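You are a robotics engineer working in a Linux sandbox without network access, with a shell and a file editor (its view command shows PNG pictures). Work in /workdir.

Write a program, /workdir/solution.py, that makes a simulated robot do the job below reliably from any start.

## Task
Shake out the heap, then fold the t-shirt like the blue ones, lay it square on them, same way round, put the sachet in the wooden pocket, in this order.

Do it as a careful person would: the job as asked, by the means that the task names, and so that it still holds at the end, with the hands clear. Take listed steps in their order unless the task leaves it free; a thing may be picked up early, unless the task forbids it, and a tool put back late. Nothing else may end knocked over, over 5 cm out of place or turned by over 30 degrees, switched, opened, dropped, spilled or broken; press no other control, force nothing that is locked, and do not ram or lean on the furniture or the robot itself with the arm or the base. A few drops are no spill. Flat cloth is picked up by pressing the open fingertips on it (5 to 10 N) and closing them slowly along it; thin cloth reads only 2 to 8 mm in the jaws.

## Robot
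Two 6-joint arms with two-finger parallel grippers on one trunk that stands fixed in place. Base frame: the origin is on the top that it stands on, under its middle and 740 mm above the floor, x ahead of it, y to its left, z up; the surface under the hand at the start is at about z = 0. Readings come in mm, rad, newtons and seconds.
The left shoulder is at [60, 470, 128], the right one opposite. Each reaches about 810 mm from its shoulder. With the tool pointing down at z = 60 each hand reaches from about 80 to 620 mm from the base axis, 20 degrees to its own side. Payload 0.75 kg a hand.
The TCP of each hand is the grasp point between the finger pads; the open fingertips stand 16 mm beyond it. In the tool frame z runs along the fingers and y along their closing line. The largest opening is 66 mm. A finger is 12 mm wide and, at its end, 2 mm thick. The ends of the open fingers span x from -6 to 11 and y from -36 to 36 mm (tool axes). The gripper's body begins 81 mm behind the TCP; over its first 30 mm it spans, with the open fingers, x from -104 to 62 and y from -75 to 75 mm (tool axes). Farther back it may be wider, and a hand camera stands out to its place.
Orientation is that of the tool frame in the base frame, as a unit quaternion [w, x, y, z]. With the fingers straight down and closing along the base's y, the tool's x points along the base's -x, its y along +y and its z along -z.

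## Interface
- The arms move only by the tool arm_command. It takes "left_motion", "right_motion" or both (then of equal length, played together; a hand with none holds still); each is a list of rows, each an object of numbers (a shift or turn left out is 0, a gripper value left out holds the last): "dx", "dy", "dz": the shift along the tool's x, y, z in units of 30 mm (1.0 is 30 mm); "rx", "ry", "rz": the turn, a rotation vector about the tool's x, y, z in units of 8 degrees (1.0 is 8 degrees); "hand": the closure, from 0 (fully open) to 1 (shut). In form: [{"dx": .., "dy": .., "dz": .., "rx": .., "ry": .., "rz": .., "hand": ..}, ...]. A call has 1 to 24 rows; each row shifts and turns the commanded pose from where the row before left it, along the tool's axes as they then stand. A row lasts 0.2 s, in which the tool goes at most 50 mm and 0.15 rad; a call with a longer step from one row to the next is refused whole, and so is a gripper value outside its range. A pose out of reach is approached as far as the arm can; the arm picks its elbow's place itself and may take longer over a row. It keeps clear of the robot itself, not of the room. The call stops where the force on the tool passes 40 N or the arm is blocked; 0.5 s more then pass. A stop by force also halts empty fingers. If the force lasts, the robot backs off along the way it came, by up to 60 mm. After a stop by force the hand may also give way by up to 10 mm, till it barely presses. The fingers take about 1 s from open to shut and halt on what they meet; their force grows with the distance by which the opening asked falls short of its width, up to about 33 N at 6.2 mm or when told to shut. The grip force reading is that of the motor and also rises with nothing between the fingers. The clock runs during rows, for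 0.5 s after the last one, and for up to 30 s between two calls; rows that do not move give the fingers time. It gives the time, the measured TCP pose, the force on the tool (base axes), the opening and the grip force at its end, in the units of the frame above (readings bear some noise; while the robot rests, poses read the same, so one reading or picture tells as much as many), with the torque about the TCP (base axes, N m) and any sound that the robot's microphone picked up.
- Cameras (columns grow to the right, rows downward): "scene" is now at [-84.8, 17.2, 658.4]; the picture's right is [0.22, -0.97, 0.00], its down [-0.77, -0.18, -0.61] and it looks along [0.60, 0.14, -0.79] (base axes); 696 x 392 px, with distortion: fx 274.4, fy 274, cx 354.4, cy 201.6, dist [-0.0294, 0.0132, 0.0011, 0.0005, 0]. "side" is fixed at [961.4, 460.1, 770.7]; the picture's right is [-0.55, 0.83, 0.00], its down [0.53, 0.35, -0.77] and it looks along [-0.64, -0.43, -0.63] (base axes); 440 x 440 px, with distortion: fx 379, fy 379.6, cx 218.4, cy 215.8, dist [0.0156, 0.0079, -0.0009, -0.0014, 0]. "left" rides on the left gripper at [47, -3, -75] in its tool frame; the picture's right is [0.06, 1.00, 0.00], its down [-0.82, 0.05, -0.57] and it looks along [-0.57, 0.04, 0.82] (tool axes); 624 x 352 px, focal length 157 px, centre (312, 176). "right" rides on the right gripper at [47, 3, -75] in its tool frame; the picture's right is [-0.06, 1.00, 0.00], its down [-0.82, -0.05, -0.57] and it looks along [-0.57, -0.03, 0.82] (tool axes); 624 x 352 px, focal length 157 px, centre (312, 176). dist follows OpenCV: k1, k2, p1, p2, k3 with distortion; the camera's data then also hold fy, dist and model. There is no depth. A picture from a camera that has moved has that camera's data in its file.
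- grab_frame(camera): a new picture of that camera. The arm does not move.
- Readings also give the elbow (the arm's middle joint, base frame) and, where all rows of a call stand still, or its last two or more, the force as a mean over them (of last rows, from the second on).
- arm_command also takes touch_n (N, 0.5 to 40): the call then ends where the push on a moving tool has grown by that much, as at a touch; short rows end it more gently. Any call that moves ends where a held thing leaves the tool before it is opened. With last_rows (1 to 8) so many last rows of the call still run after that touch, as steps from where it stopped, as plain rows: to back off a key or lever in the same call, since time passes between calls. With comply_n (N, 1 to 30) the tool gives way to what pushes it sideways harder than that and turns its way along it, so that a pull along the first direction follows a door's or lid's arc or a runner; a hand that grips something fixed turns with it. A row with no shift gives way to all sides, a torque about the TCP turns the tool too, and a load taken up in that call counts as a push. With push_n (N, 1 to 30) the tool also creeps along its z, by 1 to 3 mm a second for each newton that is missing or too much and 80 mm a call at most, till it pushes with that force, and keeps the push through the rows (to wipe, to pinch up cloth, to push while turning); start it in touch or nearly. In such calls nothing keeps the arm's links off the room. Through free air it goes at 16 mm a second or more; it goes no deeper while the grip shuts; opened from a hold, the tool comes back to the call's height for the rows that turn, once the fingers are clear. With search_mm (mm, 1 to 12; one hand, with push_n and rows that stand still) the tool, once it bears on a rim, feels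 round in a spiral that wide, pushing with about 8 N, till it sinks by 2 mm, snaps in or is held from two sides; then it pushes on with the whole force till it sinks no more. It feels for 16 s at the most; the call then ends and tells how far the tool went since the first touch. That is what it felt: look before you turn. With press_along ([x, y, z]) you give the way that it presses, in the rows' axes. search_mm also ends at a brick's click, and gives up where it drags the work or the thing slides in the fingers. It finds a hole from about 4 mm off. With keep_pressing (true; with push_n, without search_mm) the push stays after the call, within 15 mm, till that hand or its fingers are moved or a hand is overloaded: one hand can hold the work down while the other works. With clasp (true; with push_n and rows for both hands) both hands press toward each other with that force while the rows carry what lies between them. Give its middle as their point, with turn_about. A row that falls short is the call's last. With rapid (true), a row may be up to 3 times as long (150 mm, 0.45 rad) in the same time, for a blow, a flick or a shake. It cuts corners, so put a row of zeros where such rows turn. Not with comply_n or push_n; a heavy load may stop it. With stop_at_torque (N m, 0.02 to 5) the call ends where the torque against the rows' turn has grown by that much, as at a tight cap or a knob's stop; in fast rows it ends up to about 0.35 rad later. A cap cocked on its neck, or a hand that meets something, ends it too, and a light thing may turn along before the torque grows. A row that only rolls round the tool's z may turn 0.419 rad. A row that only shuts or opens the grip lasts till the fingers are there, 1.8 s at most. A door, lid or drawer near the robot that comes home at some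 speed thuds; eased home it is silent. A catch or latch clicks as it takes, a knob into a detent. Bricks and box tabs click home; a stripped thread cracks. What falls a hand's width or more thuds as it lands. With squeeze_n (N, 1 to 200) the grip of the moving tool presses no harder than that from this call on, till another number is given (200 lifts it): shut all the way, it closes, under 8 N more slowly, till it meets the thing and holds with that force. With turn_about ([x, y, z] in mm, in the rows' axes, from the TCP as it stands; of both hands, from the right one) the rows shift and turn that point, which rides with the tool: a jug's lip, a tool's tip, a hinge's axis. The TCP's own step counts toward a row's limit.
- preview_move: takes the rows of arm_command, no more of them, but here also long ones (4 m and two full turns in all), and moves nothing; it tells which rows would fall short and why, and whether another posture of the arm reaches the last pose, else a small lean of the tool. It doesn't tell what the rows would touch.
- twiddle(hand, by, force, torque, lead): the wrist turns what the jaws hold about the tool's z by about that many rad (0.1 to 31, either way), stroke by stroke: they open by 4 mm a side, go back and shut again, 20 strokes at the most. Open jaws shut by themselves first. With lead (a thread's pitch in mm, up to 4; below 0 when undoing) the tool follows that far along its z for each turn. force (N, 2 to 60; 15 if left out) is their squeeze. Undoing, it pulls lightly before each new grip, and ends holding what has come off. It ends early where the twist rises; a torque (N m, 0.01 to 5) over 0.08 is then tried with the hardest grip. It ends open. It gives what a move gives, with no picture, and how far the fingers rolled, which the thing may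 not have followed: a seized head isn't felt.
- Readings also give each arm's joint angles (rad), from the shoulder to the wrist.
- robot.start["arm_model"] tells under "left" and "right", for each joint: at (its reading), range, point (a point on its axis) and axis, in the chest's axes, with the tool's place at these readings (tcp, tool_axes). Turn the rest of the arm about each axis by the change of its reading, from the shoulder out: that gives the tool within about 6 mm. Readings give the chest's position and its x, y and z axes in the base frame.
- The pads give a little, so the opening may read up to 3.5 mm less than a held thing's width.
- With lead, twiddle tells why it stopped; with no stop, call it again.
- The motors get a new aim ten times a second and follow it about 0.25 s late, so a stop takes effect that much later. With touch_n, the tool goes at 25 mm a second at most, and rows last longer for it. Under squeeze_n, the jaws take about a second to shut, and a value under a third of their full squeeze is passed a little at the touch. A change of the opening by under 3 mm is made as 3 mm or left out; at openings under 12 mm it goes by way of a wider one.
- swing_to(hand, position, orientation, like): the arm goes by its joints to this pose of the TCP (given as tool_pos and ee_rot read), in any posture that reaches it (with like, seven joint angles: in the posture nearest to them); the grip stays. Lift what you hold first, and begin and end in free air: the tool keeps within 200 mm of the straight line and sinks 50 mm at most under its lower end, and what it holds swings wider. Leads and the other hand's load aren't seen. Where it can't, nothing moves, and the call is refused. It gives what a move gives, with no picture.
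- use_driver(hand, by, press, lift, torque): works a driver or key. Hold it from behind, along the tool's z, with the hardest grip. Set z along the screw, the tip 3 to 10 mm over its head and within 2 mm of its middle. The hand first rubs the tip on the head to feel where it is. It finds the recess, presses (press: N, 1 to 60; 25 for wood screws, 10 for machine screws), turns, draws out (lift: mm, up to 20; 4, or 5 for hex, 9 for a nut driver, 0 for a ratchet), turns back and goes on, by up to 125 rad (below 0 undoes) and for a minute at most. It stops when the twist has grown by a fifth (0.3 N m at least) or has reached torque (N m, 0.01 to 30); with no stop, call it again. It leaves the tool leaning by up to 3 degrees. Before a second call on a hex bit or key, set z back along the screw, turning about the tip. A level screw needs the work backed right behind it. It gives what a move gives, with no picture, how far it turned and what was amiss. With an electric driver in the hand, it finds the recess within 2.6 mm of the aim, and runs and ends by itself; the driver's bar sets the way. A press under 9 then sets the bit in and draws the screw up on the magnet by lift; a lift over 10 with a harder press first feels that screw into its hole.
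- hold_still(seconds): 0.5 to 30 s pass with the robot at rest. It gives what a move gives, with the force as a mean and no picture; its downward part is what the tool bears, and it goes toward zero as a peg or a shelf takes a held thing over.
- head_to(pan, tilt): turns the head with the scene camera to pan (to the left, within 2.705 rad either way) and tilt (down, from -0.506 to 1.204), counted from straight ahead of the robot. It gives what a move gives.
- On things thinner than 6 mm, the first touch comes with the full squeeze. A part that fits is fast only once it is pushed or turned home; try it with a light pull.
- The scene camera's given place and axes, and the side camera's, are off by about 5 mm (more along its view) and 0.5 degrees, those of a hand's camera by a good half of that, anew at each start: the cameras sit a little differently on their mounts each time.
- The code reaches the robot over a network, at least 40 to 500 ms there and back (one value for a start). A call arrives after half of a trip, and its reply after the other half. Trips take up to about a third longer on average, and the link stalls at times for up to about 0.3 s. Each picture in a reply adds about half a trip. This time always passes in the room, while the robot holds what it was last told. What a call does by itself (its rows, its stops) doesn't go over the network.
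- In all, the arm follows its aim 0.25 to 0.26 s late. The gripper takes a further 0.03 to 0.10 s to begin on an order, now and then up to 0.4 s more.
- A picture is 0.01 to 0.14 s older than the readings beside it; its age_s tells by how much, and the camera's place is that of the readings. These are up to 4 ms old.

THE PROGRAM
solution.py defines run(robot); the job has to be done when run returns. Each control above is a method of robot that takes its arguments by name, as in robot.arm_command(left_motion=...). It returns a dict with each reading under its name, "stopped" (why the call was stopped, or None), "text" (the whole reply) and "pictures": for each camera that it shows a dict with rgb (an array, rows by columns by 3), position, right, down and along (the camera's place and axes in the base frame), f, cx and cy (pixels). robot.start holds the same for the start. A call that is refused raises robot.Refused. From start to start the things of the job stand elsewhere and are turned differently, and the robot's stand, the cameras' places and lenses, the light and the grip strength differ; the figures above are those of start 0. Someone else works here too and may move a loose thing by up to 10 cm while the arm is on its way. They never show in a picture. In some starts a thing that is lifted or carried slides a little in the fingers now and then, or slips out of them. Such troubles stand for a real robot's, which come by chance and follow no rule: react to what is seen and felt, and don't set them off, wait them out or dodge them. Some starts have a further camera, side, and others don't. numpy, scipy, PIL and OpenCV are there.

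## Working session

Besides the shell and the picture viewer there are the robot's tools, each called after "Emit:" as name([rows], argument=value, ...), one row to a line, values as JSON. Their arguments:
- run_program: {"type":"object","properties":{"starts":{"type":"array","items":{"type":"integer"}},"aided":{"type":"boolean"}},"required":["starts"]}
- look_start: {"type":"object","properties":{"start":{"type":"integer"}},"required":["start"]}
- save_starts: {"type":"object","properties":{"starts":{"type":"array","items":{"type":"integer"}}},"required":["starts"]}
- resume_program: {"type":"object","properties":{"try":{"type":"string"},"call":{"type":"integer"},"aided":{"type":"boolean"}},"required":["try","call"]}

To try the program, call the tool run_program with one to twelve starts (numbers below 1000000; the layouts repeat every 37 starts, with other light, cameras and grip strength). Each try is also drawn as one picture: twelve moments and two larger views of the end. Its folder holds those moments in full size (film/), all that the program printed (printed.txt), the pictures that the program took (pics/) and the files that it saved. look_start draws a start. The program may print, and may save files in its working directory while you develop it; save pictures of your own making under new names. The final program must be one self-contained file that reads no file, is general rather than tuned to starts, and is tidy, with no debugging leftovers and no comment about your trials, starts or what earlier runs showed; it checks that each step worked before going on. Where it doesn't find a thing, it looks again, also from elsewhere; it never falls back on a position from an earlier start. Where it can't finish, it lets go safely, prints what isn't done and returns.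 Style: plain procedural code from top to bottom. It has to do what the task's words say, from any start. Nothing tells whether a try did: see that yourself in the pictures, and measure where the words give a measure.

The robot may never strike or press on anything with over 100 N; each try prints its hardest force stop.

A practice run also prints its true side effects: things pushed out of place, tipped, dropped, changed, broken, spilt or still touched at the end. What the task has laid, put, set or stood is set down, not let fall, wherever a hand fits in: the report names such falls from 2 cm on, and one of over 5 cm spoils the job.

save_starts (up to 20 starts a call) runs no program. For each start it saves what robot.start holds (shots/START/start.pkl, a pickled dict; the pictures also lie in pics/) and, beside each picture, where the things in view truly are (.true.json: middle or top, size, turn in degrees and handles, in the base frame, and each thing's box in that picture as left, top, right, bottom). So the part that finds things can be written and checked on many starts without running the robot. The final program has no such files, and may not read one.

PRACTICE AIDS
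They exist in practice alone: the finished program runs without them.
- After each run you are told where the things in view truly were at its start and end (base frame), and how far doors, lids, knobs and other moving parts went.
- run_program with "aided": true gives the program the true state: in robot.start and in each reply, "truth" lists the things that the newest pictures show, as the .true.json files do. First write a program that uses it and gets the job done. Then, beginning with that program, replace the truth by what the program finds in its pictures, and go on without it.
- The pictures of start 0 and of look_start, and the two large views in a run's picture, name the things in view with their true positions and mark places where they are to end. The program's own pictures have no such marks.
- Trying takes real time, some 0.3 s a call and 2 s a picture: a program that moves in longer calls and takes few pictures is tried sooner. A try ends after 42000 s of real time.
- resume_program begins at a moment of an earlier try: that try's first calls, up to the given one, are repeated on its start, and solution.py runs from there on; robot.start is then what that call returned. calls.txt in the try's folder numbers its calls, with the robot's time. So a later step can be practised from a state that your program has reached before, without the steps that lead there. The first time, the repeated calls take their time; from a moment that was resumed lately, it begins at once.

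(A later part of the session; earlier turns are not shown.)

```bash
cd /workdir && cat src/b_vision.py
```

```text
# Pictures, seen from above

def picture(camera):
    return S['robot'].grab_frame(camera=camera)['pictures'][camera]


def project(cam, points):
    d = points - cam['position']
    depth = d @ cam['along']
    x, y = d @ cam['right'] / depth, d @ cam['down'] / depth
    k1, k2, p1, p2, k3 = cam.get('dist', [0] * 5)
    r2 = x * x + y * y
    gain = 1 + r2 * (k1 + r2 * (k2 + r2 * k3))
    u = cam['cx'] + cam['f'] * (x * gain + 2 * p1 * x * y + p2 * (r2 + 2 * x * x))
    v = cam['cy'] + cam.get('fy', cam['f']) * (y * gain + p1 * (r2 + 2 * y * y) + 2 * p2 * x * y)
    return np.where((depth > 0.3 * norm(d, axis=-1))[..., None], np.stack([u, v], -1), -9).astype(np.float32)


def plan_view(cam, z):
    rgb = cv2.GaussianBlur(cam['rgb'].astype(np.float32), (0, 0), 0.6)
    return cv2.remap(rgb, project(cam, on_level(GRID, z)), None, cv2.INTER_LINEAR)


def table_grey(cam):
    """The colour that this picture gives the grey table: the commonest one that is neither yellow nor in glare."""
    if 'grey' not in cam:
        rgb = plan_view(cam, 0)[(np.abs(GRID[..., 0] - 300) < 220) & (np.abs(GRID[..., 1]) < 520)]
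        low, high = rgb.min(1), rgb.max(1)
        rgb = rgb[(low > 45) & (high < np.minimum(1.75 * low, 246)) & (rgb[:, 1] < 1.3 * rgb[:, 2])]
        cam['grey'] = vec(150, 150, 145)
        if len(rgb) > 200:
            tint = rgb / rgb[:, 1:2]
            odd = norm(tint - np.median(tint, 0), axis=1)
            rgb = rgb[odd <= np.percentile(odd, 70)]
            cam['grey'] = np.median(rgb[rgb[:, 1] >= np.percentile(rgb[:, 1], 35)], 0)
    return cam['grey']


def sort_colours(cam, rgb):
    level = np.log(rgb / table_grey(cam) + 0.02)
    rg, gb, light = level[..., 0] - level[..., 1], level[..., 1] - level[..., 2], np.exp(level.max(-1))
    return {'yellow': (light > 0.16) & (gb > 0.24) & (gb > 2.15 * rg),
            'red': (light > 0.16) & (rg > 0.42) & (gb < 1.2 * rg),
            'purple': (light > 0.16) & (rg > 0.05) & (gb < -0.07) & (rg - gb > 0.17),
            'wood': (light > 0.3) & (rg > 0.07) & (gb > 0.08) & (gb <= 2.15 * rg),
            'blue': (light > 0.3) & (rg < -0.075) & (rg + gb < -0.17),
            'grey': (light > 0.33) & (np.abs(rg + 0.01) < 0.1) & (np.abs(gb) < 0.17),
            'seen': ~grown(light <= 0.03, 4)}


def colours(cam, z):
    """A mask on the grid for each colour, for things at the height z."""
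    return sort_colours(cam, plan_view(cam, z))


def hand_picture(hand):
    """A picture from a hand's camera, with its own fingers blacked out and the yellow deepened where glare pales it."""
    cam = picture(hand)
    rgb = np.maximum(cam['rgb'], 1).astype(np.float32)
    rgb[..., 2] *= np.where(rgb[..., 1] > 247, rgb[..., 2] / 255, 1)
    row, column = np.indices(rgb.shape[:2])
    between = np.abs(column - cam['cx']) < 0.77 * opening(hand) - 9 + 0.25 * (row - 143)
    cam['rgb'] = rgb * ((row < 134) | (between & (row < 260)))[..., None]
    return cam


# Masks on the grid

def cells(points):
    return (points[..., :2] - ORIGIN) / CELL


def sample(image, points):
    c = cells(points)
    return ndimage.map_coordinates(image.astype(np.float32), [c[..., 1], c[..., 0]], order=1)


def disc(mm):
    return cv2.getStructuringElement(cv2.MORPH_ELLIPSE, (2 * round(mm / CELL) + 1,) * 2)


def grown(mask, mm):
    return cv2.dilate(mask.astype(np.uint8), disc(mm)) > 0


def bridged(mask, mm):
    return cv2.morphologyEx(mask.astype(np.uint8), cv2.MORPH_CLOSE, disc(mm)) > 0


def solid_part(mask, mm):
    return cv2.morphologyEx(mask.astype(np.uint8), cv2.MORPH_OPEN, disc(mm)) > 0


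def around(xy, mm):
    return norm(GRID - xy[:2], axis=-1) < mm


def clearance(mask):
    """The distance from the mask, below zero inside it."""
    outside, inside = ndimage.distance_transform_edt(~mask), ndimage.distance_transform_edt(mask)
    return (outside - inside + np.where(mask, 0.5, -0.5)) * CELL


def blob(mask, least_area, bridge=3):
    """The largest patch of the mask, or None if it is too small."""
    labels, count = ndimage.label(solid_part(bridged(mask, bridge), 4))
    sizes = np.bincount(labels.ravel())[1:]
    if count == 0 or sizes.max() * CELL ** 2 < least_area:
        return None
    return ndimage.binary_fill_holes(labels == 1 + sizes.argmax())


def outline(mask, step=3.):
    """Evenly spaced points round the mask, anticlockwise."""
    contour = max(cv2.findContours(mask.astype(np.uint8), cv2.RETR_EXTERNAL, cv2.CHAIN_APPROX_NONE)[0], key=len)
    ring = contour[:, 0] * CELL + ORIGIN
    if cv2.contourArea(ring.astype(np.float32), True) < 0:
        ring = ring[::-1]
    ring = ndimage.gaussian_filter1d(ring, 1.2, axis=0, mode='wrap')
    ring = np.vstack([ring, ring[:1]])
    walked = np.r_[0, np.cumsum(norm(np.diff(ring, axis=0), axis=1))]
    return np.column_stack([np.interp(np.arange(0, walked[-1], step), walked, ring[:, k]) for k in (0, 1)])


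def free_edge(mask, hidden, gap=7):
    """The points of an outline that do not border on what may hide more of the thing."""
    edge = outline(mask)
    return edge[sample(grown(hidden, gap), edge) < 0.5]


# Finding the table, the board, the pile and the sachet

def prism(corners, bottom, top):
    return np.array([(u, s * v, z) for u, v in corners for s in (-1, 1) for z in (bottom, top)], float)


def fit_solid(cam, edge, z, solid, guesses, spread=3.):
    """The frame in which a convex solid, as the camera draws it on level z, has that edge; and the error."""
    eye = cam['position']

    def misfit(frame):
        drawn = eye[:2] + (place(solid, frame) - eye[:2]) * (z - eye[2]) / (solid[:, 2:] - eye[2])
        hull = drawn[cv2.convexHull(drawn.astype(np.float32), returnPoints=False)[:, 0]]
        sides = np.roll(hull, -1, 0) - hull
        normals = np.c_[sides[:, 1], -sides[:, 0]] / norm(sides, axis=1)[:, None]
        return (edge @ normals.T - (hull * normals).sum(1)).max(1)

    fits = [optimize.least_squares(misfit, guess, loss='cauchy', f_scale=spread, max_nfev=30) for guess in guesses]
    best = min(fits, key=lambda fit: fit.cost)
    return best.x, np.median(np.abs(best.fun))


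def find_table(cam):
    c = colours(cam, 0)
    arms = (GRID[..., 0] < 240) & (np.abs(GRID[..., 1]) > 380)
    top = bridged((c['grey'] | c['yellow']) & ~arms, 4)
    main = blob(solid_part(top, 20), 100000)
    if main is None:
        return None
    pile = blob(c['blue'] & grown(main, 260), 15000)
    if pile is not None:
        main |= grown(pile, 110) & solid_part(top, 10) & (GRID[..., 0] < GRID[main][:, 0].max())
    hull = cv2.convexHull(cells(GRID[main]).round().astype(np.int32))
    return cv2.fillConvexPoly(np.zeros(main.shape, np.uint8), hull, 1) > 0


def find_board(cam, near=None, top='blue'):
    """The board's frame: the middle of its pocket and the heading from there to the pile, whose top has that colour."""
    c = colours(cam, 4)
    wood = c['wood'] & c['seen'] & grown(S['table'], 6)
    if near is None:
        pile = blob(c[top] & grown(S['table'], 60), 15000)
        wood = None if pile is None else blob(wood & around(GRID[pile].mean(0), 300), 3500, 5)
        if wood is None:
            return None
        pocket = GRID[np.unravel_index(clearance(wood).argmin(), wood.shape)]
        near = vec(*pocket, heading(GRID[pile].mean(0) - pocket))
    else:
        wood = blob(wood & around(place((70, 0), near), 290), 3000, 5)
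        if wood is None:
            return None
    edge = free_edge(wood, solid_part(c['blue'] | c['yellow'] | c['purple'], 5) | ~c['seen'])
    edge = edge[sample(grown(solid_part(c['grey'], 3), 10), edge) > 0.5]
    if len(edge) < 40:
        return None
    solid = prism([(BOARD_MIDDLE + s * BOARD[0] / 2, BOARD[1] / 2) for s in (-1, 1)], 0, BOARD_TOP)
    board, error = fit_solid(cam, edge, 4, solid, [near + (0, 0, turn) for turn in (-15, 0, 15)], 2.)
    return board if error < 3 and abs(board[2] - near[2]) < 40 else None


def match_board(cam, near, side):
    """The frame close to near in which the board's edges, at the pocket and on one side, part wood from table."""
    rgb = cv2.GaussianBlur(cam['rgb'].astype(np.float32), (0, 0), 1.)
    warmth = np.log((rgb[..., 0] + 6) / (rgb[..., 2] + 6))
    seen = cv2.erode((cam['rgb'].max(-1) > 0).astype(np.uint8), np.ones((7, 7)))
    end = [(BOARD_MIDDLE - BOARD[0] / 2, s * v, -1, 0) for s in (-1, 1) for v in range(72, 112, 4)]
    flank = [(u, side * BOARD[1] / 2, 0, side) for u in range(-36, 64, 5)]
    marks, normals = np.hsplit(np.array(end + flank, float), 2)
    level = np.where(((to_frame(cam['position'], near) - marks) * normals).sum(1) > 0, 1., BOARD_TOP)
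    shifts = np.stack(np.meshgrid(*[np.arange(-30, 31, 1.5)] * 2), -1).reshape(-1, 2)
    best = (-np.inf,)
    for turn in np.arange(-7.5, 8, 1.5):
        step, visible = 0, 1
        for depth in (-4.5, -1.5, 1.5, 4.5):
            points = shifts[:, None] + place(marks + depth * normals, near + (0, 0, turn))
            pixels = project(cam, np.dstack([points, np.broadcast_to(level, points.shape[:2])]))
            step = step - np.sign(depth) * cv2.remap(warmth, pixels, None, cv2.INTER_LINEAR) / 2
            visible = visible * cv2.remap(seen, pixels, None, cv2.INTER_NEAREST)
        votes = np.tanh(step / 0.35) * visible
        score = votes.sum(1) - 0.002 * (shifts ** 2).sum(1) - 0.02 * turn ** 2
        i = score.argmax()
        if score[i] > best[0]:
            best = score[i], near + (*shifts[i], turn), min(votes[i, :len(end)].sum(), votes[i, len(end):].sum())
    return best[1] if best[2] > 3.5 else None


def find_pile(cam, board):
    """The pile's frame: its middle and the heading from its collars to its far end."""
    usual = vec(*place((PILE_MIDDLE, -2), board), board[2])
    c = colours(cam, 42)
    blue = blob(c['blue'] & around(usual, 230), 25000)
    if blue is None:
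        return None
    solid = prism([(110, 78), (100, 89), (-88, 90), (-112, 48)], 40, 43)
    pile, error = fit_solid(cam, free_edge(blue, ~c['seen']), 42, solid, [usual])
    return pile if error < 4 and norm(pile[:2] - usual[:2]) > 20 else usual


def find_sachet(cam, room):
    c = colours(cam, 11)
    patch = blob(c['purple'] & c['seen'] & room, 700, 9)
    edge = [] if patch is None else free_edge(patch, ~c['seen'], 3)
    if len(edge) < 25:
        return None
    guesses = [vec(*GRID[patch].mean(0), turn) for turn in (0, 45, 90, 135)]
    sachet, error = fit_solid(cam, edge, 11, prism([(-31, 20), (31, 20)], 4, 19), guesses)
    return sachet if error < 4 else None


# Finding and measuring the shirt

def find_shirt(cam, z=4):
    c = colours(cam, z)
    yellow = c['yellow'] & grown(S['table'], 10)
    return blob(yellow | (c['red'] & ~c['wood'] & grown(yellow, 8) & S['table']), 8000)


def shows_print(cam, shirt):
    return (solid_part(colours(cam, 6)['red'], 2) & ~grown(~shirt, 8)).sum() * CELL ** 2 > 250


def far_ends(cam, shirt):
    """The two ends of the heap, the left one first; lengths along the line of sight are partly its height."""
    edge = outline(shirt, 4.)
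    sight = unit(edge.mean(0) - cam['position'][:2])
    d = edge[:, None] - edge
    length = np.hypot(0.8 * d @ sight, d @ perp(sight)) * (d[..., 1] > 0.7 * np.abs(d[..., 0]))
    return edge[list(np.unravel_index(length.argmax(), length.shape))]


def corners(edge, arm=11):
    back, ahead = np.roll(edge, arm, 0) - edge, np.roll(edge, -arm, 0) - edge
    angle = np.degrees(np.arctan2(ahead[:, 0] * back[:, 1] - ahead[:, 1] * back[:, 0], (ahead * back).sum(1))) % 360
    return np.flatnonzero((angle == ndimage.minimum_filter1d(angle, arm, mode='wrap')) & (angle < 140))


def new_ends(shirt, held):
    """The point of the outline farthest from where the shirt was last held, and the end opposite it; left one first."""
    edge = outline(shirt, 4.)
    away = norm(edge[:, None] - held, axis=-1)
    tip = away.sum(1).argmax()
    near = edge[away[:, away[tip].argmax()] < away[:, away[tip].argmax()].min() + 45]
    ends = np.array([edge[tip], near[norm(near - edge[tip], axis=1).argmax()]])
    return ends[np.argsort(-ends[:, 1])]


def find_hem(shirt, shunned=()):
    """The misfit and the two corners of what looks most like the hem; the shirt lies left of the way between them."""
    edge = outline(shirt)
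    found = [i for i in corners(edge) if all(norm(edge[i] - p) > 90 for p in shunned)]
    best, steps = (np.inf, None), np.arange(5, 45)
    for i in found:
        for j in found:
            width, count = norm(edge[j] - edge[i]), (j - i) % len(edge)
            if not 215 < width < 350 or 3 * count > 1.45 * width:
                continue
            across = unit(edge[j] - edge[i])
            bow = np.abs((np.roll(edge, -i, 0)[:count] - edge[i]) @ perp(across)).mean()
            lean = sum(np.abs((edge[(k + sign * steps) % len(edge)] - edge[k]) @ across).mean()
                       for k, sign in ((i, -1), (j, 1)))
            misfit = abs(width - SHIRT_WIDTH + 4) / 20 + bow / 5 + lean / 16
            if misfit < best[0]:
                best = misfit, edge[[i, j]]
    return best


def half_outline(shirt, frame, hand):
    """The outline in a frame, with v counted toward this hand's side."""
    return to_frame(outline(shirt, 2.), frame) * (1, SIDE[hand])


def reach_at(edge, u):
    """How far out such an outline goes at u."""
    return edge[np.abs(edge[:, 0] - u) < 5, 1].max(initial=0)


def side_line(edge, first, last):
    """Offset and slope of the outer edge between two values of u."""
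    us = np.arange(first, last, 8.)
    vs = np.array([reach_at(edge, u) for u in us])
    return optimize.least_squares(lambda line: line[0] + line[1] * us - vs, [np.median(vs), 0], loss='soft_l1',
                                  f_scale=2., x_scale=[1, 0.01]).x


def centred(shirt, frame, first, last):
    """The frame moved onto the line midway between the shirt's sides, and the width there."""
    left, right = (side_line(half_outline(shirt, frame, hand), first, last) for hand in HANDS)
    offset, slope = (left - right) / 2
    width = (left + right) @ (1, (first + last) / 2)
    return vec(*place((0, offset), frame), frame[2] + np.degrees(np.arctan(slope))), width


def ends_at(shirt, frame, v, within):
    """Where the shirt begins and ends along the frame, in a band about v."""
    inside = to_frame(GRID[shirt], frame)
    us = inside[np.abs(inside[:, 1] - v) < within, 0]
    insist(len(us) == 0 and 'the t-shirt has left its place')
    return us.min(), us.max()


def flat_frame(shirt, hem):
    """The frame at the middle of the hem if the shirt lies flat and straight before the robot, else None."""
    frame = vec(*hem.mean(0), heading(perp(hem[1] - hem[0])))
    for _ in range(2):
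        frame, width = centred(shirt, frame, 25, 215)
    body = [(u, v) for u in range(15, 400, 6) for v in range(-140, 141, 7) if u < 400 - 0.4 * max(abs(v) - 55, 0)]
    covered = sample(shirt, place(body, frame)).mean()
    log('   frame', np.round(frame, 1), 'width', round(width), 'cover', round(float(covered), 3))  #dev
    in_reach = frame[0] > 70 and abs(frame[2]) < 20 and all(distance(hand, spot(frame, hand, 410, 65)) < 735
                                                            for hand in HANDS)
    log('   reach', [round(distance(hand, spot(frame, hand, 410, 65))) for hand in HANDS])  #dev
    return frame if covered > 0.93 and 285 < width < 335 and in_reach else None


def folded_frame(shirt, near):
    """The frame at the middle of the folded shirt, headed about as near is, and half the shirt's length and width."""
    frame, width = centred(shirt, vec(*GRID[shirt].mean(0), near[2]), -70, 90)
    first, last = ends_at(shirt, frame, 0, 70)
    return vec(*place(((first + last) / 2, 0), frame), frame[2]), vec(last - first, width) / 2


def off_pile(cam, pile):
    """How far the folded shirt lies ahead of and left of the pile; its fold is shorter while the fingers hold it."""
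    shirt = find_shirt(cam, PILE_TOP + 12)
    insist(shirt is None and 'the t-shirt has left its place')
    return np.clip(to_frame(folded_frame(shirt, pile)[0], pile) + (8, 0), -45, 45)


def edge_along(c, p, out, span):
    """How far from p the yellow ends on the line along out, or None."""
    steps = np.arange(-span, span, 1.)
    line = p + steps[:, None] * out
    yellow, seen = (np.mean([sample(c[name], line + k * perp(out)) for k in (-4, 0, 4)], 0)
                    for name in ('yellow', 'seen'))
    score = np.cumsum((yellow - 0.5) * seen)
    i = score.argmax()
    return steps[i] if score[i] > 1.5 and score[i] - score[-1] > 1.5 else None


def doubt(name, p):
    """A hand's camera misses a thing at p. That fails the step, unless a new look has just put it at p once more."""
    seen_twice = any(norm(p[:2] - q) < 12 for q in S['doubts'])
    S['doubts'].append(p[:2])
    insist(not seen_twice and f'the {name} is not where it was seen')


def reliance(cam, surface):
    """The part of a shift on which to rely: a camera low over bulky cloth misjudges how far off its edges are."""
    sight = unit(cam['along'][:2])
    return np.eye(2) - np.outer(sight, sight) * np.clip((74 + 8 * surface - cam['position'][2]) / 35, 0, 1)


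def match_shirt(hand, c, shirt, target, tolerance):
    """How far from where it is expected this hand's camera sees the part of the shirt around target."""
    def window(image, middle, size):
        i, j = cells(middle).round().astype(int)
        return np.pad(image.astype(np.float32), size)[j:j + 2 * size + 1, i:i + 2 * size + 1]

    def squares(size):
        k = (np.arange(-size, size + 1, dtype=np.float32) * CELL) ** 2
        return k[:, None] + k

    size, leeway, expected = 55, 14, target + S['offset'][hand]
    weight = window(c['seen'], expected, size) * np.exp(-squares(size) / 5000)
    yellow = window(c['yellow'], expected, size)
    miss = cv2.matchTemplate(window(shirt, target, size + leeway), weight * (1 - 2 * yellow), cv2.TM_CCORR)
    miss += (weight * yellow).sum()
    row, column = np.unravel_index((miss + 0.12 * squares(leeway)).argmin(), miss.shape)
    log('   match', hand, S['offset'][hand] - vec(column - leeway, row - leeway) * CELL, 'miss', round(float(miss[row, column] / weight.sum()), 3))  #dev
    if miss[row, column] > tolerance * weight.sum():
        doubt('t-shirt', target)
        return vec(0, 0)
    return vec(leeway - column, leeway - row) * CELL


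def usual_offset(hands=HANDS):
    """How far these hands have on average found things from where the scene camera puts them."""
    return np.mean([np.mean(S['offsets'][hand] or [vec(0, 0)], 0) for hand in hands], 0)


# Looking for things

def search(name, find):
    """The scene picture and what find makes of it; the head and the empty arms move until it shows the thing."""
    reset_aims()
    for view, arms in (((0, 1.0), None), ((0.4, 0.9), None), ((-0.4, 0.9), None), ((0, 0.85), (330, 560)),
                       ((0.4, 1.1), None), ((-0.4, 1.1), (260, 300))):
        if arms:
            park(HANDS, *arms)
        if view != S['view']:
            S['view'], S['reading'] = view, S['robot'].head_to(pan=view[0], tilt=view[1])
        cam = picture('scene')
        found = find(cam)
        if found is not None:
            return cam, found
        log('   not found', name, view)  #dev
    raise RuntimeError(f'the {name} is not to be seen')


def look_at_shirt():
    return search('t-shirt', find_shirt)[1]


def look_at_board():
    def find(cam):
        boards = (find_board(cam, near, top) for near, top in ((S['board'], 'blue'), (None, 'blue'), (None, 'yellow')))
        return next((board for board in boards if board is not None), None)

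    S['board'] = search('board', find)[1]
    return S['board']
```

```bash
cd /workdir && sed -n 1,400p src/c_steps.py
```

```text
# Pinching cloth

def edge_grip(hand, inner, out, toward, width, tilt, pitch, follow):
    """A grip across an edge: one fingertip at inner on the cloth, the other width mm farther out and lower."""
    middle, slope = inner + out * width / 2, np.tan(np.radians(pitch))
    head = heading(perp(out) * np.sign(perp(out) @ toward))
    R = leaning(hand, [on_level(middle, -8), on_level(middle + 8 * along(head), 50)], head, tilt,
                (heading(-out), pitch))
    return {'middle': middle, 'R': R, 'span': width * np.hypot(1, slope), 'rise': width / 2 * slope,
            'draw': -out * (follow * width + 4 * give(hand, middle)),
            'peek': along(head) * max(0, 14 - 50 * R[:2, 2] @ along(head)) + 38 * slope * out}


def corner_target(corner, ahead, aside, grip, toward):
    """The target for a pinch at a corner whose edges face ahead and aside."""
    inner = corner - grip[0] * ahead - grip[1] * aside
    return inner, along(grip[2]) @ (ahead, aside), toward, [(aside, grip[1]), (ahead, grip[0])]


def give(hand, p):
    """By how many mm the arm yields to a newton there."""
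    return (distance(hand, p) / 460) ** 2


def hover(grips, z):
    """Hold the open hands over their grips so that their cameras see them."""
    ways = {}
    for hand, grip in grips.items():
        p = grip['middle'] + grip['peek']
        ways[hand] = [way(hand, 0.85 * p + 0.15 * aim(hand)[:2], z + 55, grip['R'], closure(grip['span']), FAST),
                      way(hand, p, z, grip['R'])]
    go(ways)


def press_and_shut(grips, surface):
    """Press the open fingertips down till the force shows it, and close them slowly along the table."""
    level = {hand: max(surface, grip['rise']) for hand, grip in grips.items()}
    go({hand: [point(grip['middle'], level[hand] + 18, grip['R'], closure(grip['span']))]
        for hand, grip in grips.items()}, 14)
    log('   lag', {h: np.round(lag(h), 1) for h in grips}, 'F', {h: force(h)[2] for h in grips})  #dev
    ways = {}
    for hand, grip in grips.items():
        p, off = grip['middle'], np.clip(lag(hand), -6, (6, 6, 8))
        z = level[hand] - off[2] - 4 * give(hand, p) + 12 * norm(grip['R'][:2, 2])
        ways[hand] = [point(p - off[:2] - 1.5 * along(bearing(hand, p)), z, grip['R'])]
    for _ in range(4):
        play(route(ways, 9))
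        show('down', ways)  #dev
        ways = {hand: [point(p, p[2] - min(11 - force(hand)[2], 8) * give(hand, p), R)]
                for hand, (p, R) in S['aim'].items() if hand in grips and force(hand)[2] < 6.5}
        if not ways:
            break
    paths = {}
    for hand, grip in grips.items():
        p, R = S['aim'][hand]
        p = p - (0, 0, (np.clip(10 - force(hand)[2], 0, 8) - np.clip(force(hand)[2] - 18, 0, 6) / 2) * give(hand, p))
        draw = on_level(grip['draw'], -grip['rise'])
        paths[hand] = [(p, R, S['closed'][hand])] + [(p + draw * k, R, 1.) for k in (0.1, 0.35, 0.65, 0.85, 0.93, 1)]
        S['pinched'][hand] = grip['middle'], R
    S['squeeze'] = 30
    play(paths)
    S['squeeze'] = 200
    if any(holds(hand) and S['reading'][hand + '_grip_force'] < 10 for hand in grips):
        set_fingers(grips, 1.)
    show('pinch', grips)  #dev


def poor_grips(grips, least, together=False):
    """Open the hands that hold less cloth than that, or all of them if they work too closely to try again singly."""
    poor = [hand for hand in grips if not holds(hand) or opening(hand) < least]
    paths = {}
    for hand in grips if poor and together else poor:
        p, R = on_level(aim(hand), measured(hand)[0][2] + 9), S['aim'][hand][1]
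        paths[hand] = [(p, R, 1.), (p, R, 1.), (p, R, closure(grips[hand]['span']))]
    if paths:
        log('   MISSED', list(paths))  #dev
        play(paths)
    return list(paths)


def pinch_edges(shirt, targets, pitch=4., tilts=(0, 0), surface=2., follow=0.35, thick=1.55, together=False):
    """Pinch the shirt next to its outline. Gives the pinched points as the scene camera would place them.

    A target is the inner fingertip's place, the way to the outer one, roughly the way that the hand faces, and the way
    and distance to each edge close by.
    """
    todo, pinched = list(targets), {}
    for deeper, gap, steeper, least in ((0, 9, 0, thick), (4, 5, -5, 0.8 * thick), (8, 9, 4, 0)):
        grips, inward = {}, {}
        for hand in todo:
            inner, out, toward, edges = targets[hand]
            width = min((far + deeper) / max(normal @ out, 0.1) for normal, far in edges) + gap
            inward[hand] = -deeper * sum(normal for normal, _ in edges)
            grips[hand] = edge_grip(hand, inner + S['offset'][hand] + inward[hand], out, toward, width,
                                    tilts[HANDS.index(hand)], pitch + steeper, follow)
        hover(grips, surface + 38)
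        for hand, grip in grips.items():
            inner, _, _, edges = targets[hand]
            cam, planned = hand_picture(hand), inner + S['offset'][hand]
            c, rely = colours(cam, surface + 1.5), reliance(cam, surface)
            seen = planned + rely @ match_shirt(hand, c, shirt, inner, 0.13 + 0.03 * surface)
            S['offset'][hand] = seen - inner
            S['offsets'][hand].append(seen - inner)
            for normal, far in edges:
                log('   edge', hand, edge_along(c, seen + far * normal, normal, 16 + 2 * deeper), 'rely', round(np.trace(rely) - 1, 2))  #dev
                seen = seen + rely @ normal * (edge_along(c, seen + far * normal, normal, 16 + 2 * deeper) or 0)
            grip['middle'] = grip['middle'] + seen - planned
            pinched[hand] = seen - S['offset'][hand] + inward[hand]
        press_and_shut(grips, surface)
        todo = poor_grips(grips, least, together)
        if not todo:
            return pinched
    raise RuntimeError('the fingers get no hold of the t-shirt')


def put_back():
    """After a mishap near the table: take what a hand still holds back to where it was pinched, and let go."""
    ways = {}
    for hand in filter(holds, HANDS):
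        p, R = S['pinched'][hand]
        height = 12 + min(0.3 * norm(aim(hand)[:2] - p), 90)
        ways[hand] = [way(hand, (aim(hand)[:2] + p) / 2, max(height, aim(hand)[2] / 2), R), way(hand, p, 10, R)]
    if ways:
        play(route(ways, 28))
    let_go(HANDS)


def put_down():
    """After a mishap in the air: draw what is still held out on the table, and let go. Gives where the hands did."""
    high = [hand for hand in HANDS if holds(hand) and aim(hand)[2] > 60]
    if len(high) < 2:
        let_go([hand for hand in HANDS if hand not in high], 40)
    if not high:
        return None
    if len(high) == 2:
        half = norm(aim('left') - aim('right')) / 2
        stations = (480, half, -55, 440, 55), (370, half, -55, 250, 40), (190, half, -55, 20, 20)
    else:
        stations = (430, 70, 0, 510, 70), (520, 35, 0, 510, 70), (325, 100, -35, 265, 45), (130, 170, -70, 20, 20)
    ways = {hand: [aloft(hand, aim(hand), max(aim(hand)[2], 400), 55)]
            + [aloft(hand, (x, y + SIDE[hand] * out), z, tilt) for x, out, y, z, tilt in stations] for hand in high}
    play(route(ways))
    held = np.array([aim(hand)[:2] for hand in high])
    let_go(high, 34)
    return held


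# Shaking out

def choose_place(cam, shirt, half_shape, best_x, xs):
    """Where on the table a shape, given by one half, lies clear of the other things."""
    c = colours(cam, 0)
    things = solid_part(c['wood'] | c['blue'] | c['purple'], 6) & ~grown(shirt, 8)
    spots = np.array([(x, y) for x in xs for y in range(-130, 46, 5)], float)
    shape = np.array([(u, s * v) for u, v in half_shape for s in (-1, 1)], float)
    room = sample(clearance(things | ~S['table']), spots[:, None] + shape).min(1)
    best = (np.minimum(room, 24) - np.abs(spots - (best_x, -50)) @ (0.2, 0.15)).argmax()
    log('   place', spots[best], 'room', round(float(room[best])))  #dev
    return spots[best]


def pinch_heap(ends, takers):
    """Pinch ends of the heap; takers tells which hand takes which end."""
    on_pile = (np.abs(to_frame(ends, S['board']) - (PILE_MIDDLE, 0)) < PILE / 2 - 15).all(1).any()
    insist(on_pile and 'the t-shirt lies crumpled on the pile')

    def grip_at(hand, p):
        out = unit(ends[takers[hand]] - ends[1 - takers[hand]])
        return {'middle': p, 'out': out, 'span': 36, 'rise': 0, 'draw': -4 * out, 'peek': 0,
                'R': leaning(hand, [on_level(p, -8), on_level(p, 110)], bearing(hand, p), 24)}

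    grips = {hand: grip_at(hand, ends[k] - 12 * unit(ends[k] - ends[1 - k])) for hand, k in takers.items()}
    for depth, least in (13, 1.85), (19, 1.5), (26, 0):
        hover(grips, 70)
        for hand, grip in grips.items():
            c = colours(hand_picture(hand), 5)
            cloth = c['yellow'] & c['seen'] & around(grip['middle'], 55)
            insist(cloth.sum() < 25 and 'the heap is not where it was seen')
            inside = -clearance(c['yellow'] | ~c['seen'])[cloth]
            points = GRID[cloth][inside >= min(depth, inside.max())]
            outmost = points @ grip['out'] - 0.35 * norm(points - grip['middle'], axis=1)
            grips[hand] = grip_at(hand, points[outmost.argmax()])
        press_and_shut(grips, 3.)
        grips = {hand: grips[hand] for hand in poor_grips(grips, least)}
        if not grips:
            return
    raise RuntimeError('the fingers get no hold of the heap')


def draw_nearer(ends, k):
    """One hand draws the end of the heap that the other one cannot reach toward that hand."""
    hand, toward = HANDS[1 - k], -along(bearing(HANDS[k], ends[k]))
    pinch_heap(ends, {hand: k})
    p, R = S['aim'][hand]
    carry({hand: [raised(hand, 45), way(hand, p[:2] + 90 * toward, 45, R), way(hand, p[:2] + 120 * toward, 14, R)]}, 30)
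    let_go([hand], 34)


def spread_heap(cam, shirt, ends, half):
    """Lift the heap by its ends, stretch and shake it, and draw it out toward the robot. Gives where it was let go."""
    x0, y0 = choose_place(cam, shirt, [(0, 235), (40, 215), (90, 165), (200, 165), (325, 165)], 165, range(135, 200, 5))
    pinch_heap(ends, {'left': 0, 'right': 1})

    def held(hand, x, z, tilt):
        return aloft(hand, vec(x, y0 + SIDE[hand] * half), z, tilt)

    carry({hand: [raised(hand, 90), aloft(hand, (held(hand, 380, 450, 55)[0] + aim(hand)) / 2, 290, 40),
                  held(hand, 380, 450, 55)] for hand in HANDS})
    while half < 220 and force('right')[1] - force('left')[1] < 7:
        half += 18
        carry({hand: [held(hand, 380, 450, 55)] for hand in HANDS})
    log('   stretched', half)  #dev
    half -= 4
    shake(2)
    carry({hand: [held(hand, x0 + 390, 375, 55), held(hand, x0 + 240, 240, 40), held(hand, x0, 20, 20)]
           for hand in HANDS})
    let_go(HANDS, 34, {hand: vec(-12, 12 * SIDE[hand]) for hand in HANDS})
    return vec((x0, y0 + half), (x0, y0 - half))


def pinch_hem(shirt, hem, first):
    """Pinch the hem's corners, the left hand that with the index first. Gives half the span that keeps it taut."""
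    across = unit(hem[1] - hem[0])
    pinch_edges(shirt, {hand: corner_target(hem[k], -perp(across), (2 * k - 1) * across, HEM_GRIP,
                                            along(0.7 * bearing(hand, hem[k])))
                        for hand, k in zip(HANDS, (first, 1 - first))}, 3, (15, 15), thick=1.85)
    log('   hem span', round(norm(aim('left') - aim('right')) / 2 + 3), 'of', round(norm(hem[1] - hem[0]) / 2))  #dev
    return norm(aim('left') - aim('right')) / 2 + 3


def lay_from_hem(cam, shirt, hem, first):
    """Hang the shirt from its hem, shake it, and draw it out flat toward the robot. Gives where it was let go."""
    shape = [(0, 160), (120, 160), (245, 195), (290, 215), (330, 230), (385, 135), (425, 55), (420, 0)]
    x0, y0 = choose_place(cam, shirt, shape, 120, range(95, 160, 5))
    half = pinch_hem(shirt, hem, first)

    def at(hand, x):
        return spot(vec(x0, y0, 2), hand, x - x0 + S['offset'][hand][0], half)

    def held(hand, x, z, tilt):
        return way(hand, at(hand, x), z, facing(-90 * SIDE[hand], min(tilt, 45)))

    carry({hand: [raised(hand, 70), held(hand, np.clip(hem[0, 0], 320, 460), 330, 50), held(hand, 460, 535, 72)]
           for hand in HANDS})
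    shake(1)
    peek('side'); log('   tension', (force('right') - force('left'))[1] / 2)  #dev
    ways = {}
    for hand in HANDS:
        R = laying(hand, vec(0, 0, 0), HEM_GRIP[2], 12, 3)
        ways[hand] = [held(hand, 590, 440, 65), held(hand, 400, 290, 45), way(hand, at(hand, x0 + 90), 70, R),
                      way(hand, at(hand, x0 + 18), 4, R, None, 30)]
    carry(ways)
    let_go(HANDS, 24, {hand: 24 * along((180 - HEM_GRIP[2]) * SIDE[hand]) for hand in HANDS})
    return np.array([at(hand, x0) for hand in HANDS])


def lay_crosswise(shirt, hem):
    """Lay the shirt down with one corner of its hem behind the other, so that the hands can change corners."""
    half = pinch_hem(shirt, hem, 0)
    stations = ((300, -55, 90, 240, 40), (350, -55, 90, 440, 55), (350, -110, 135, 440, 55), (350, -170, 180, 400, 55),
                (350, -90, 180, 220, 40), (350, 40, 180, 12, 20))
    carry({hand: [raised(hand, 70)] + [aloft(hand, vec(x, y) + SIDE[hand] * half * along(turn), z, tilt)
                                       for x, y, turn, z, tilt in stations] for hand in HANDS})
    let_go(HANDS, 24, {hand: vec(0, 20) for hand in HANDS})


def shake_out():
    """Work on the shirt till it lies flat, front down, with its hem toward the robot. Gives its mask and frame."""
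    moves, held = [None], None
    for moves_left in range(12, -1, -1):
        cam, shirt = search('t-shirt', find_shirt)
        last = next(move for move in moves[::-1] if move != 'mishap')
        misfit, hem = find_hem(shirt, held if last == 'spread' else ())
        frame = flat_frame(shirt, hem) if misfit < 5 else None
        note('shake out', moves, 'hem', round(misfit, 1), 'area', shirt.sum() * CELL ** 2, 'print', shows_print(cam, shirt))  #dev
        if frame is not None and not shows_print(cam, shirt):
            return shirt, frame
        insist(not moves_left and 'the t-shirt does not come to lie flat')
        ends = far_ends(cam, shirt) if held is None else new_ends(shirt, held)
        stretch, area = list(map(distance, HANDS, ends)), shirt.sum() * CELL ** 2
        by_hem = area > 70000 and misfit < 8 if last in ('spread', 'crosswise') else area > 115000 and misfit < 5.5
        if by_hem:
            first = hem[:, 0 if last == 'crosswise' else 1].argmax()
            stuck = moves[-2:] == ['mishap'] * 2 or (moves[-3:] == ['hem'] * 3 and frame is None)
            by_hem = not stuck and max(map(distance, HANDS, hem[[first, 1 - first]])) < 735
        try:
            if by_hem and frame is not None:
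                move, held = 'crosswise', lay_crosswise(shirt, hem)
            elif by_hem:
                move, held = 'hem', lay_from_hem(cam, shirt, hem, first)
            elif max(stretch) > 735:
                move = 'nearer'
                draw_nearer(ends, np.argmax(stretch))
            else:
                half = 185 if held is None and area < 36000 else min(185, norm(ends[0] - ends[1]) / 2)
                move, held = 'spread', spread_heap(cam, shirt, ends, half)
        except RuntimeError:
            mishap()  #dev
            laid = put_down()
            move, held = ('mishap', held) if laid is None else ('put down', laid)
        moves.append(move)


# Folding

def held_at(hand, frame, u, v, z, pace=None):
    """A waypoint for the pinched point of the shirt."""
    return way(hand, spot(frame, hand, u, v) + S['offset'][hand], z, S['pinched'][hand][1], None, pace)


def fold_over(hand, frame, u, v, line, top):
    """Carry the pinched point from its place on the flat shirt over the line to the mirror image of that place."""
    pivot = line + 5
    arc = [(pivot, 4) + 0.93 * (v - pivot) * along(angle) for angle in (40, 70, 105, 135)]
    end = 2 * pivot - v
    log('   fold', hand, np.round(S['start'][hand]), np.round([u, v]), round(end))  #dev
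    carry({hand: [held_at(hand, frame, u, *p, 28) for p in arc + [(end + 14, top + 10)]]
           + [held_at(hand, frame, u, end, top, 15)]})
    let_go([hand], 22, {hand: -22 * outward(frame, hand)})


def slack(edge):
    """How far a point of the outline lies from its place on the flat shirt; a sleeve may be pleated or turned in."""
    if edge[0] < 200:
        return vec(0, 0)
    return 0.75 * (CUFF - edge) if edge[0] < CUFF[0] + 10 else vec(-8, 14)


def fold_edges(shirt, frame, edges, bite, line, tops):
    """Pinch the sides at edges, draw them out flat, and fold first the left and then the right one over the line."""
    pinched = pinch_edges(shirt, {hand: (spot(frame, hand, u, v - bite), outward(frame, hand), along(frame[2]),
                                         [(outward(frame, hand), bite)]) for hand, (u, v) in edges.items()})
    flat = {hand: to_frame(p, frame) * (1, SIDE[hand]) + slack(edges[hand]) for hand, p in pinched.items()}
    S['start'] = {hand: to_frame(p, frame) * (1, SIDE[hand]) for hand, p in pinched.items()}  #dev
    carry({hand: [held_at(hand, frame, u, v, 10)] for hand, (u, v) in flat.items()}, 14)
    if line == CUFF_LINE: probe(frame, flat)  #dev
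    if len(edges) == 2:
        u, v = flat['right']
        p, R = held_at('right', frame, u, v - 0.04 * (v - line), 0.25 * (v - line))[:2]
        carry({'right': [way('right', p, p[2] + 3, tipped(R, frame[2] + 90, 25))]}, 28)
    for hand, top in zip(HANDS, tops):
        if hand in edges:
            fold_over(hand, frame, *flat[hand], line, top)


def waist(edge):
    return vec(55, reach_at(edge, 55))


def cuff(edge):
    """The place for the fingers on a sleeve's end."""
    sleeve = edge[(edge[:, 0] > 235) & (edge[:, 0] < 365)]
    insist(len(sleeve) == 0 and 'the t-shirt has left its place')
    u = min(sleeve[sleeve[:, 1] > sleeve[:, 1].max() - 3, 0].mean() - 16, 325)
    return vec(u, reach_at(edge, u))


def fold_in_sides(shirt, frame):
    """Fold in the sides at the hem, then at the sleeves. Gives the shirt's new mask."""
    for find, bite, line, tops in (waist, 16, WAIST_LINE, (7, 7)), (cuff, 18, CUFF_LINE, (9, 13)):
        for tries_left in (3, 2, 1, 0):
            edges = {hand: find(half_outline(shirt, frame, hand)) for hand in HANDS}
            note('sides', find.__name__, {h: np.round(e) for h, e in edges.items()})  #dev
            edges = {hand: edge for hand, edge in edges.items() if edge[1] > 122}
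            if not edges:
                break
            insist(not tries_left and 'a side of the t-shirt does not stay folded')
            try:
                fold_edges(shirt, frame, edges, bite, line, tops)
                shirt = look_at_shirt()
            except RuntimeError:
                mishap()  #dev
                put_back()
                before, shirt = shirt, look_at_shirt()
                if abs(shirt.sum() / before.sum() - 1) < 0.04:
                    frame = frame + on_level(GRID[shirt].mean(0) - GRID[before].mean(0), 0)
    return shirt


def end_corners(shirt, frame, end, grip):
    """Targets at the corners of the near (-1) or far (1) end of the shirt, once its sides are folded in."""
    targets = {}
    for hand in HANDS:
        u = ends_at(shirt, frame, 60 * SIDE[hand], 4)[end > 0]
        v = np.clip(reach_at(half_outline(shirt, frame, hand), u - end * (grip[0] + 10)), 68, 112)
        u = ends_at(shirt, frame, (v - grip[1]) * SIDE[hand], 3)[end > 0]
        log('   corner', hand, round(u), round(v))  #dev
        out = outward(frame, hand)
        targets[hand] = corner_target(spot(frame, hand, u, v), end * along(frame[2]), out, grip, -out)
    return targets


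def near_tilts(frame):
    """The tilts that keep both hands, at the near corners of the shirt, clear of each other and the robot's post."""
    return np.clip(vec(2, 0) - vec(0.2, -0.2) * frame[1], 2, 16)


def hem_middle(shirt, frame):
    """The middle of the folded shirt's near end."""
    u = np.mean([ends_at(shirt, frame, v, 10)[0] for v in (-60, 60)])
```

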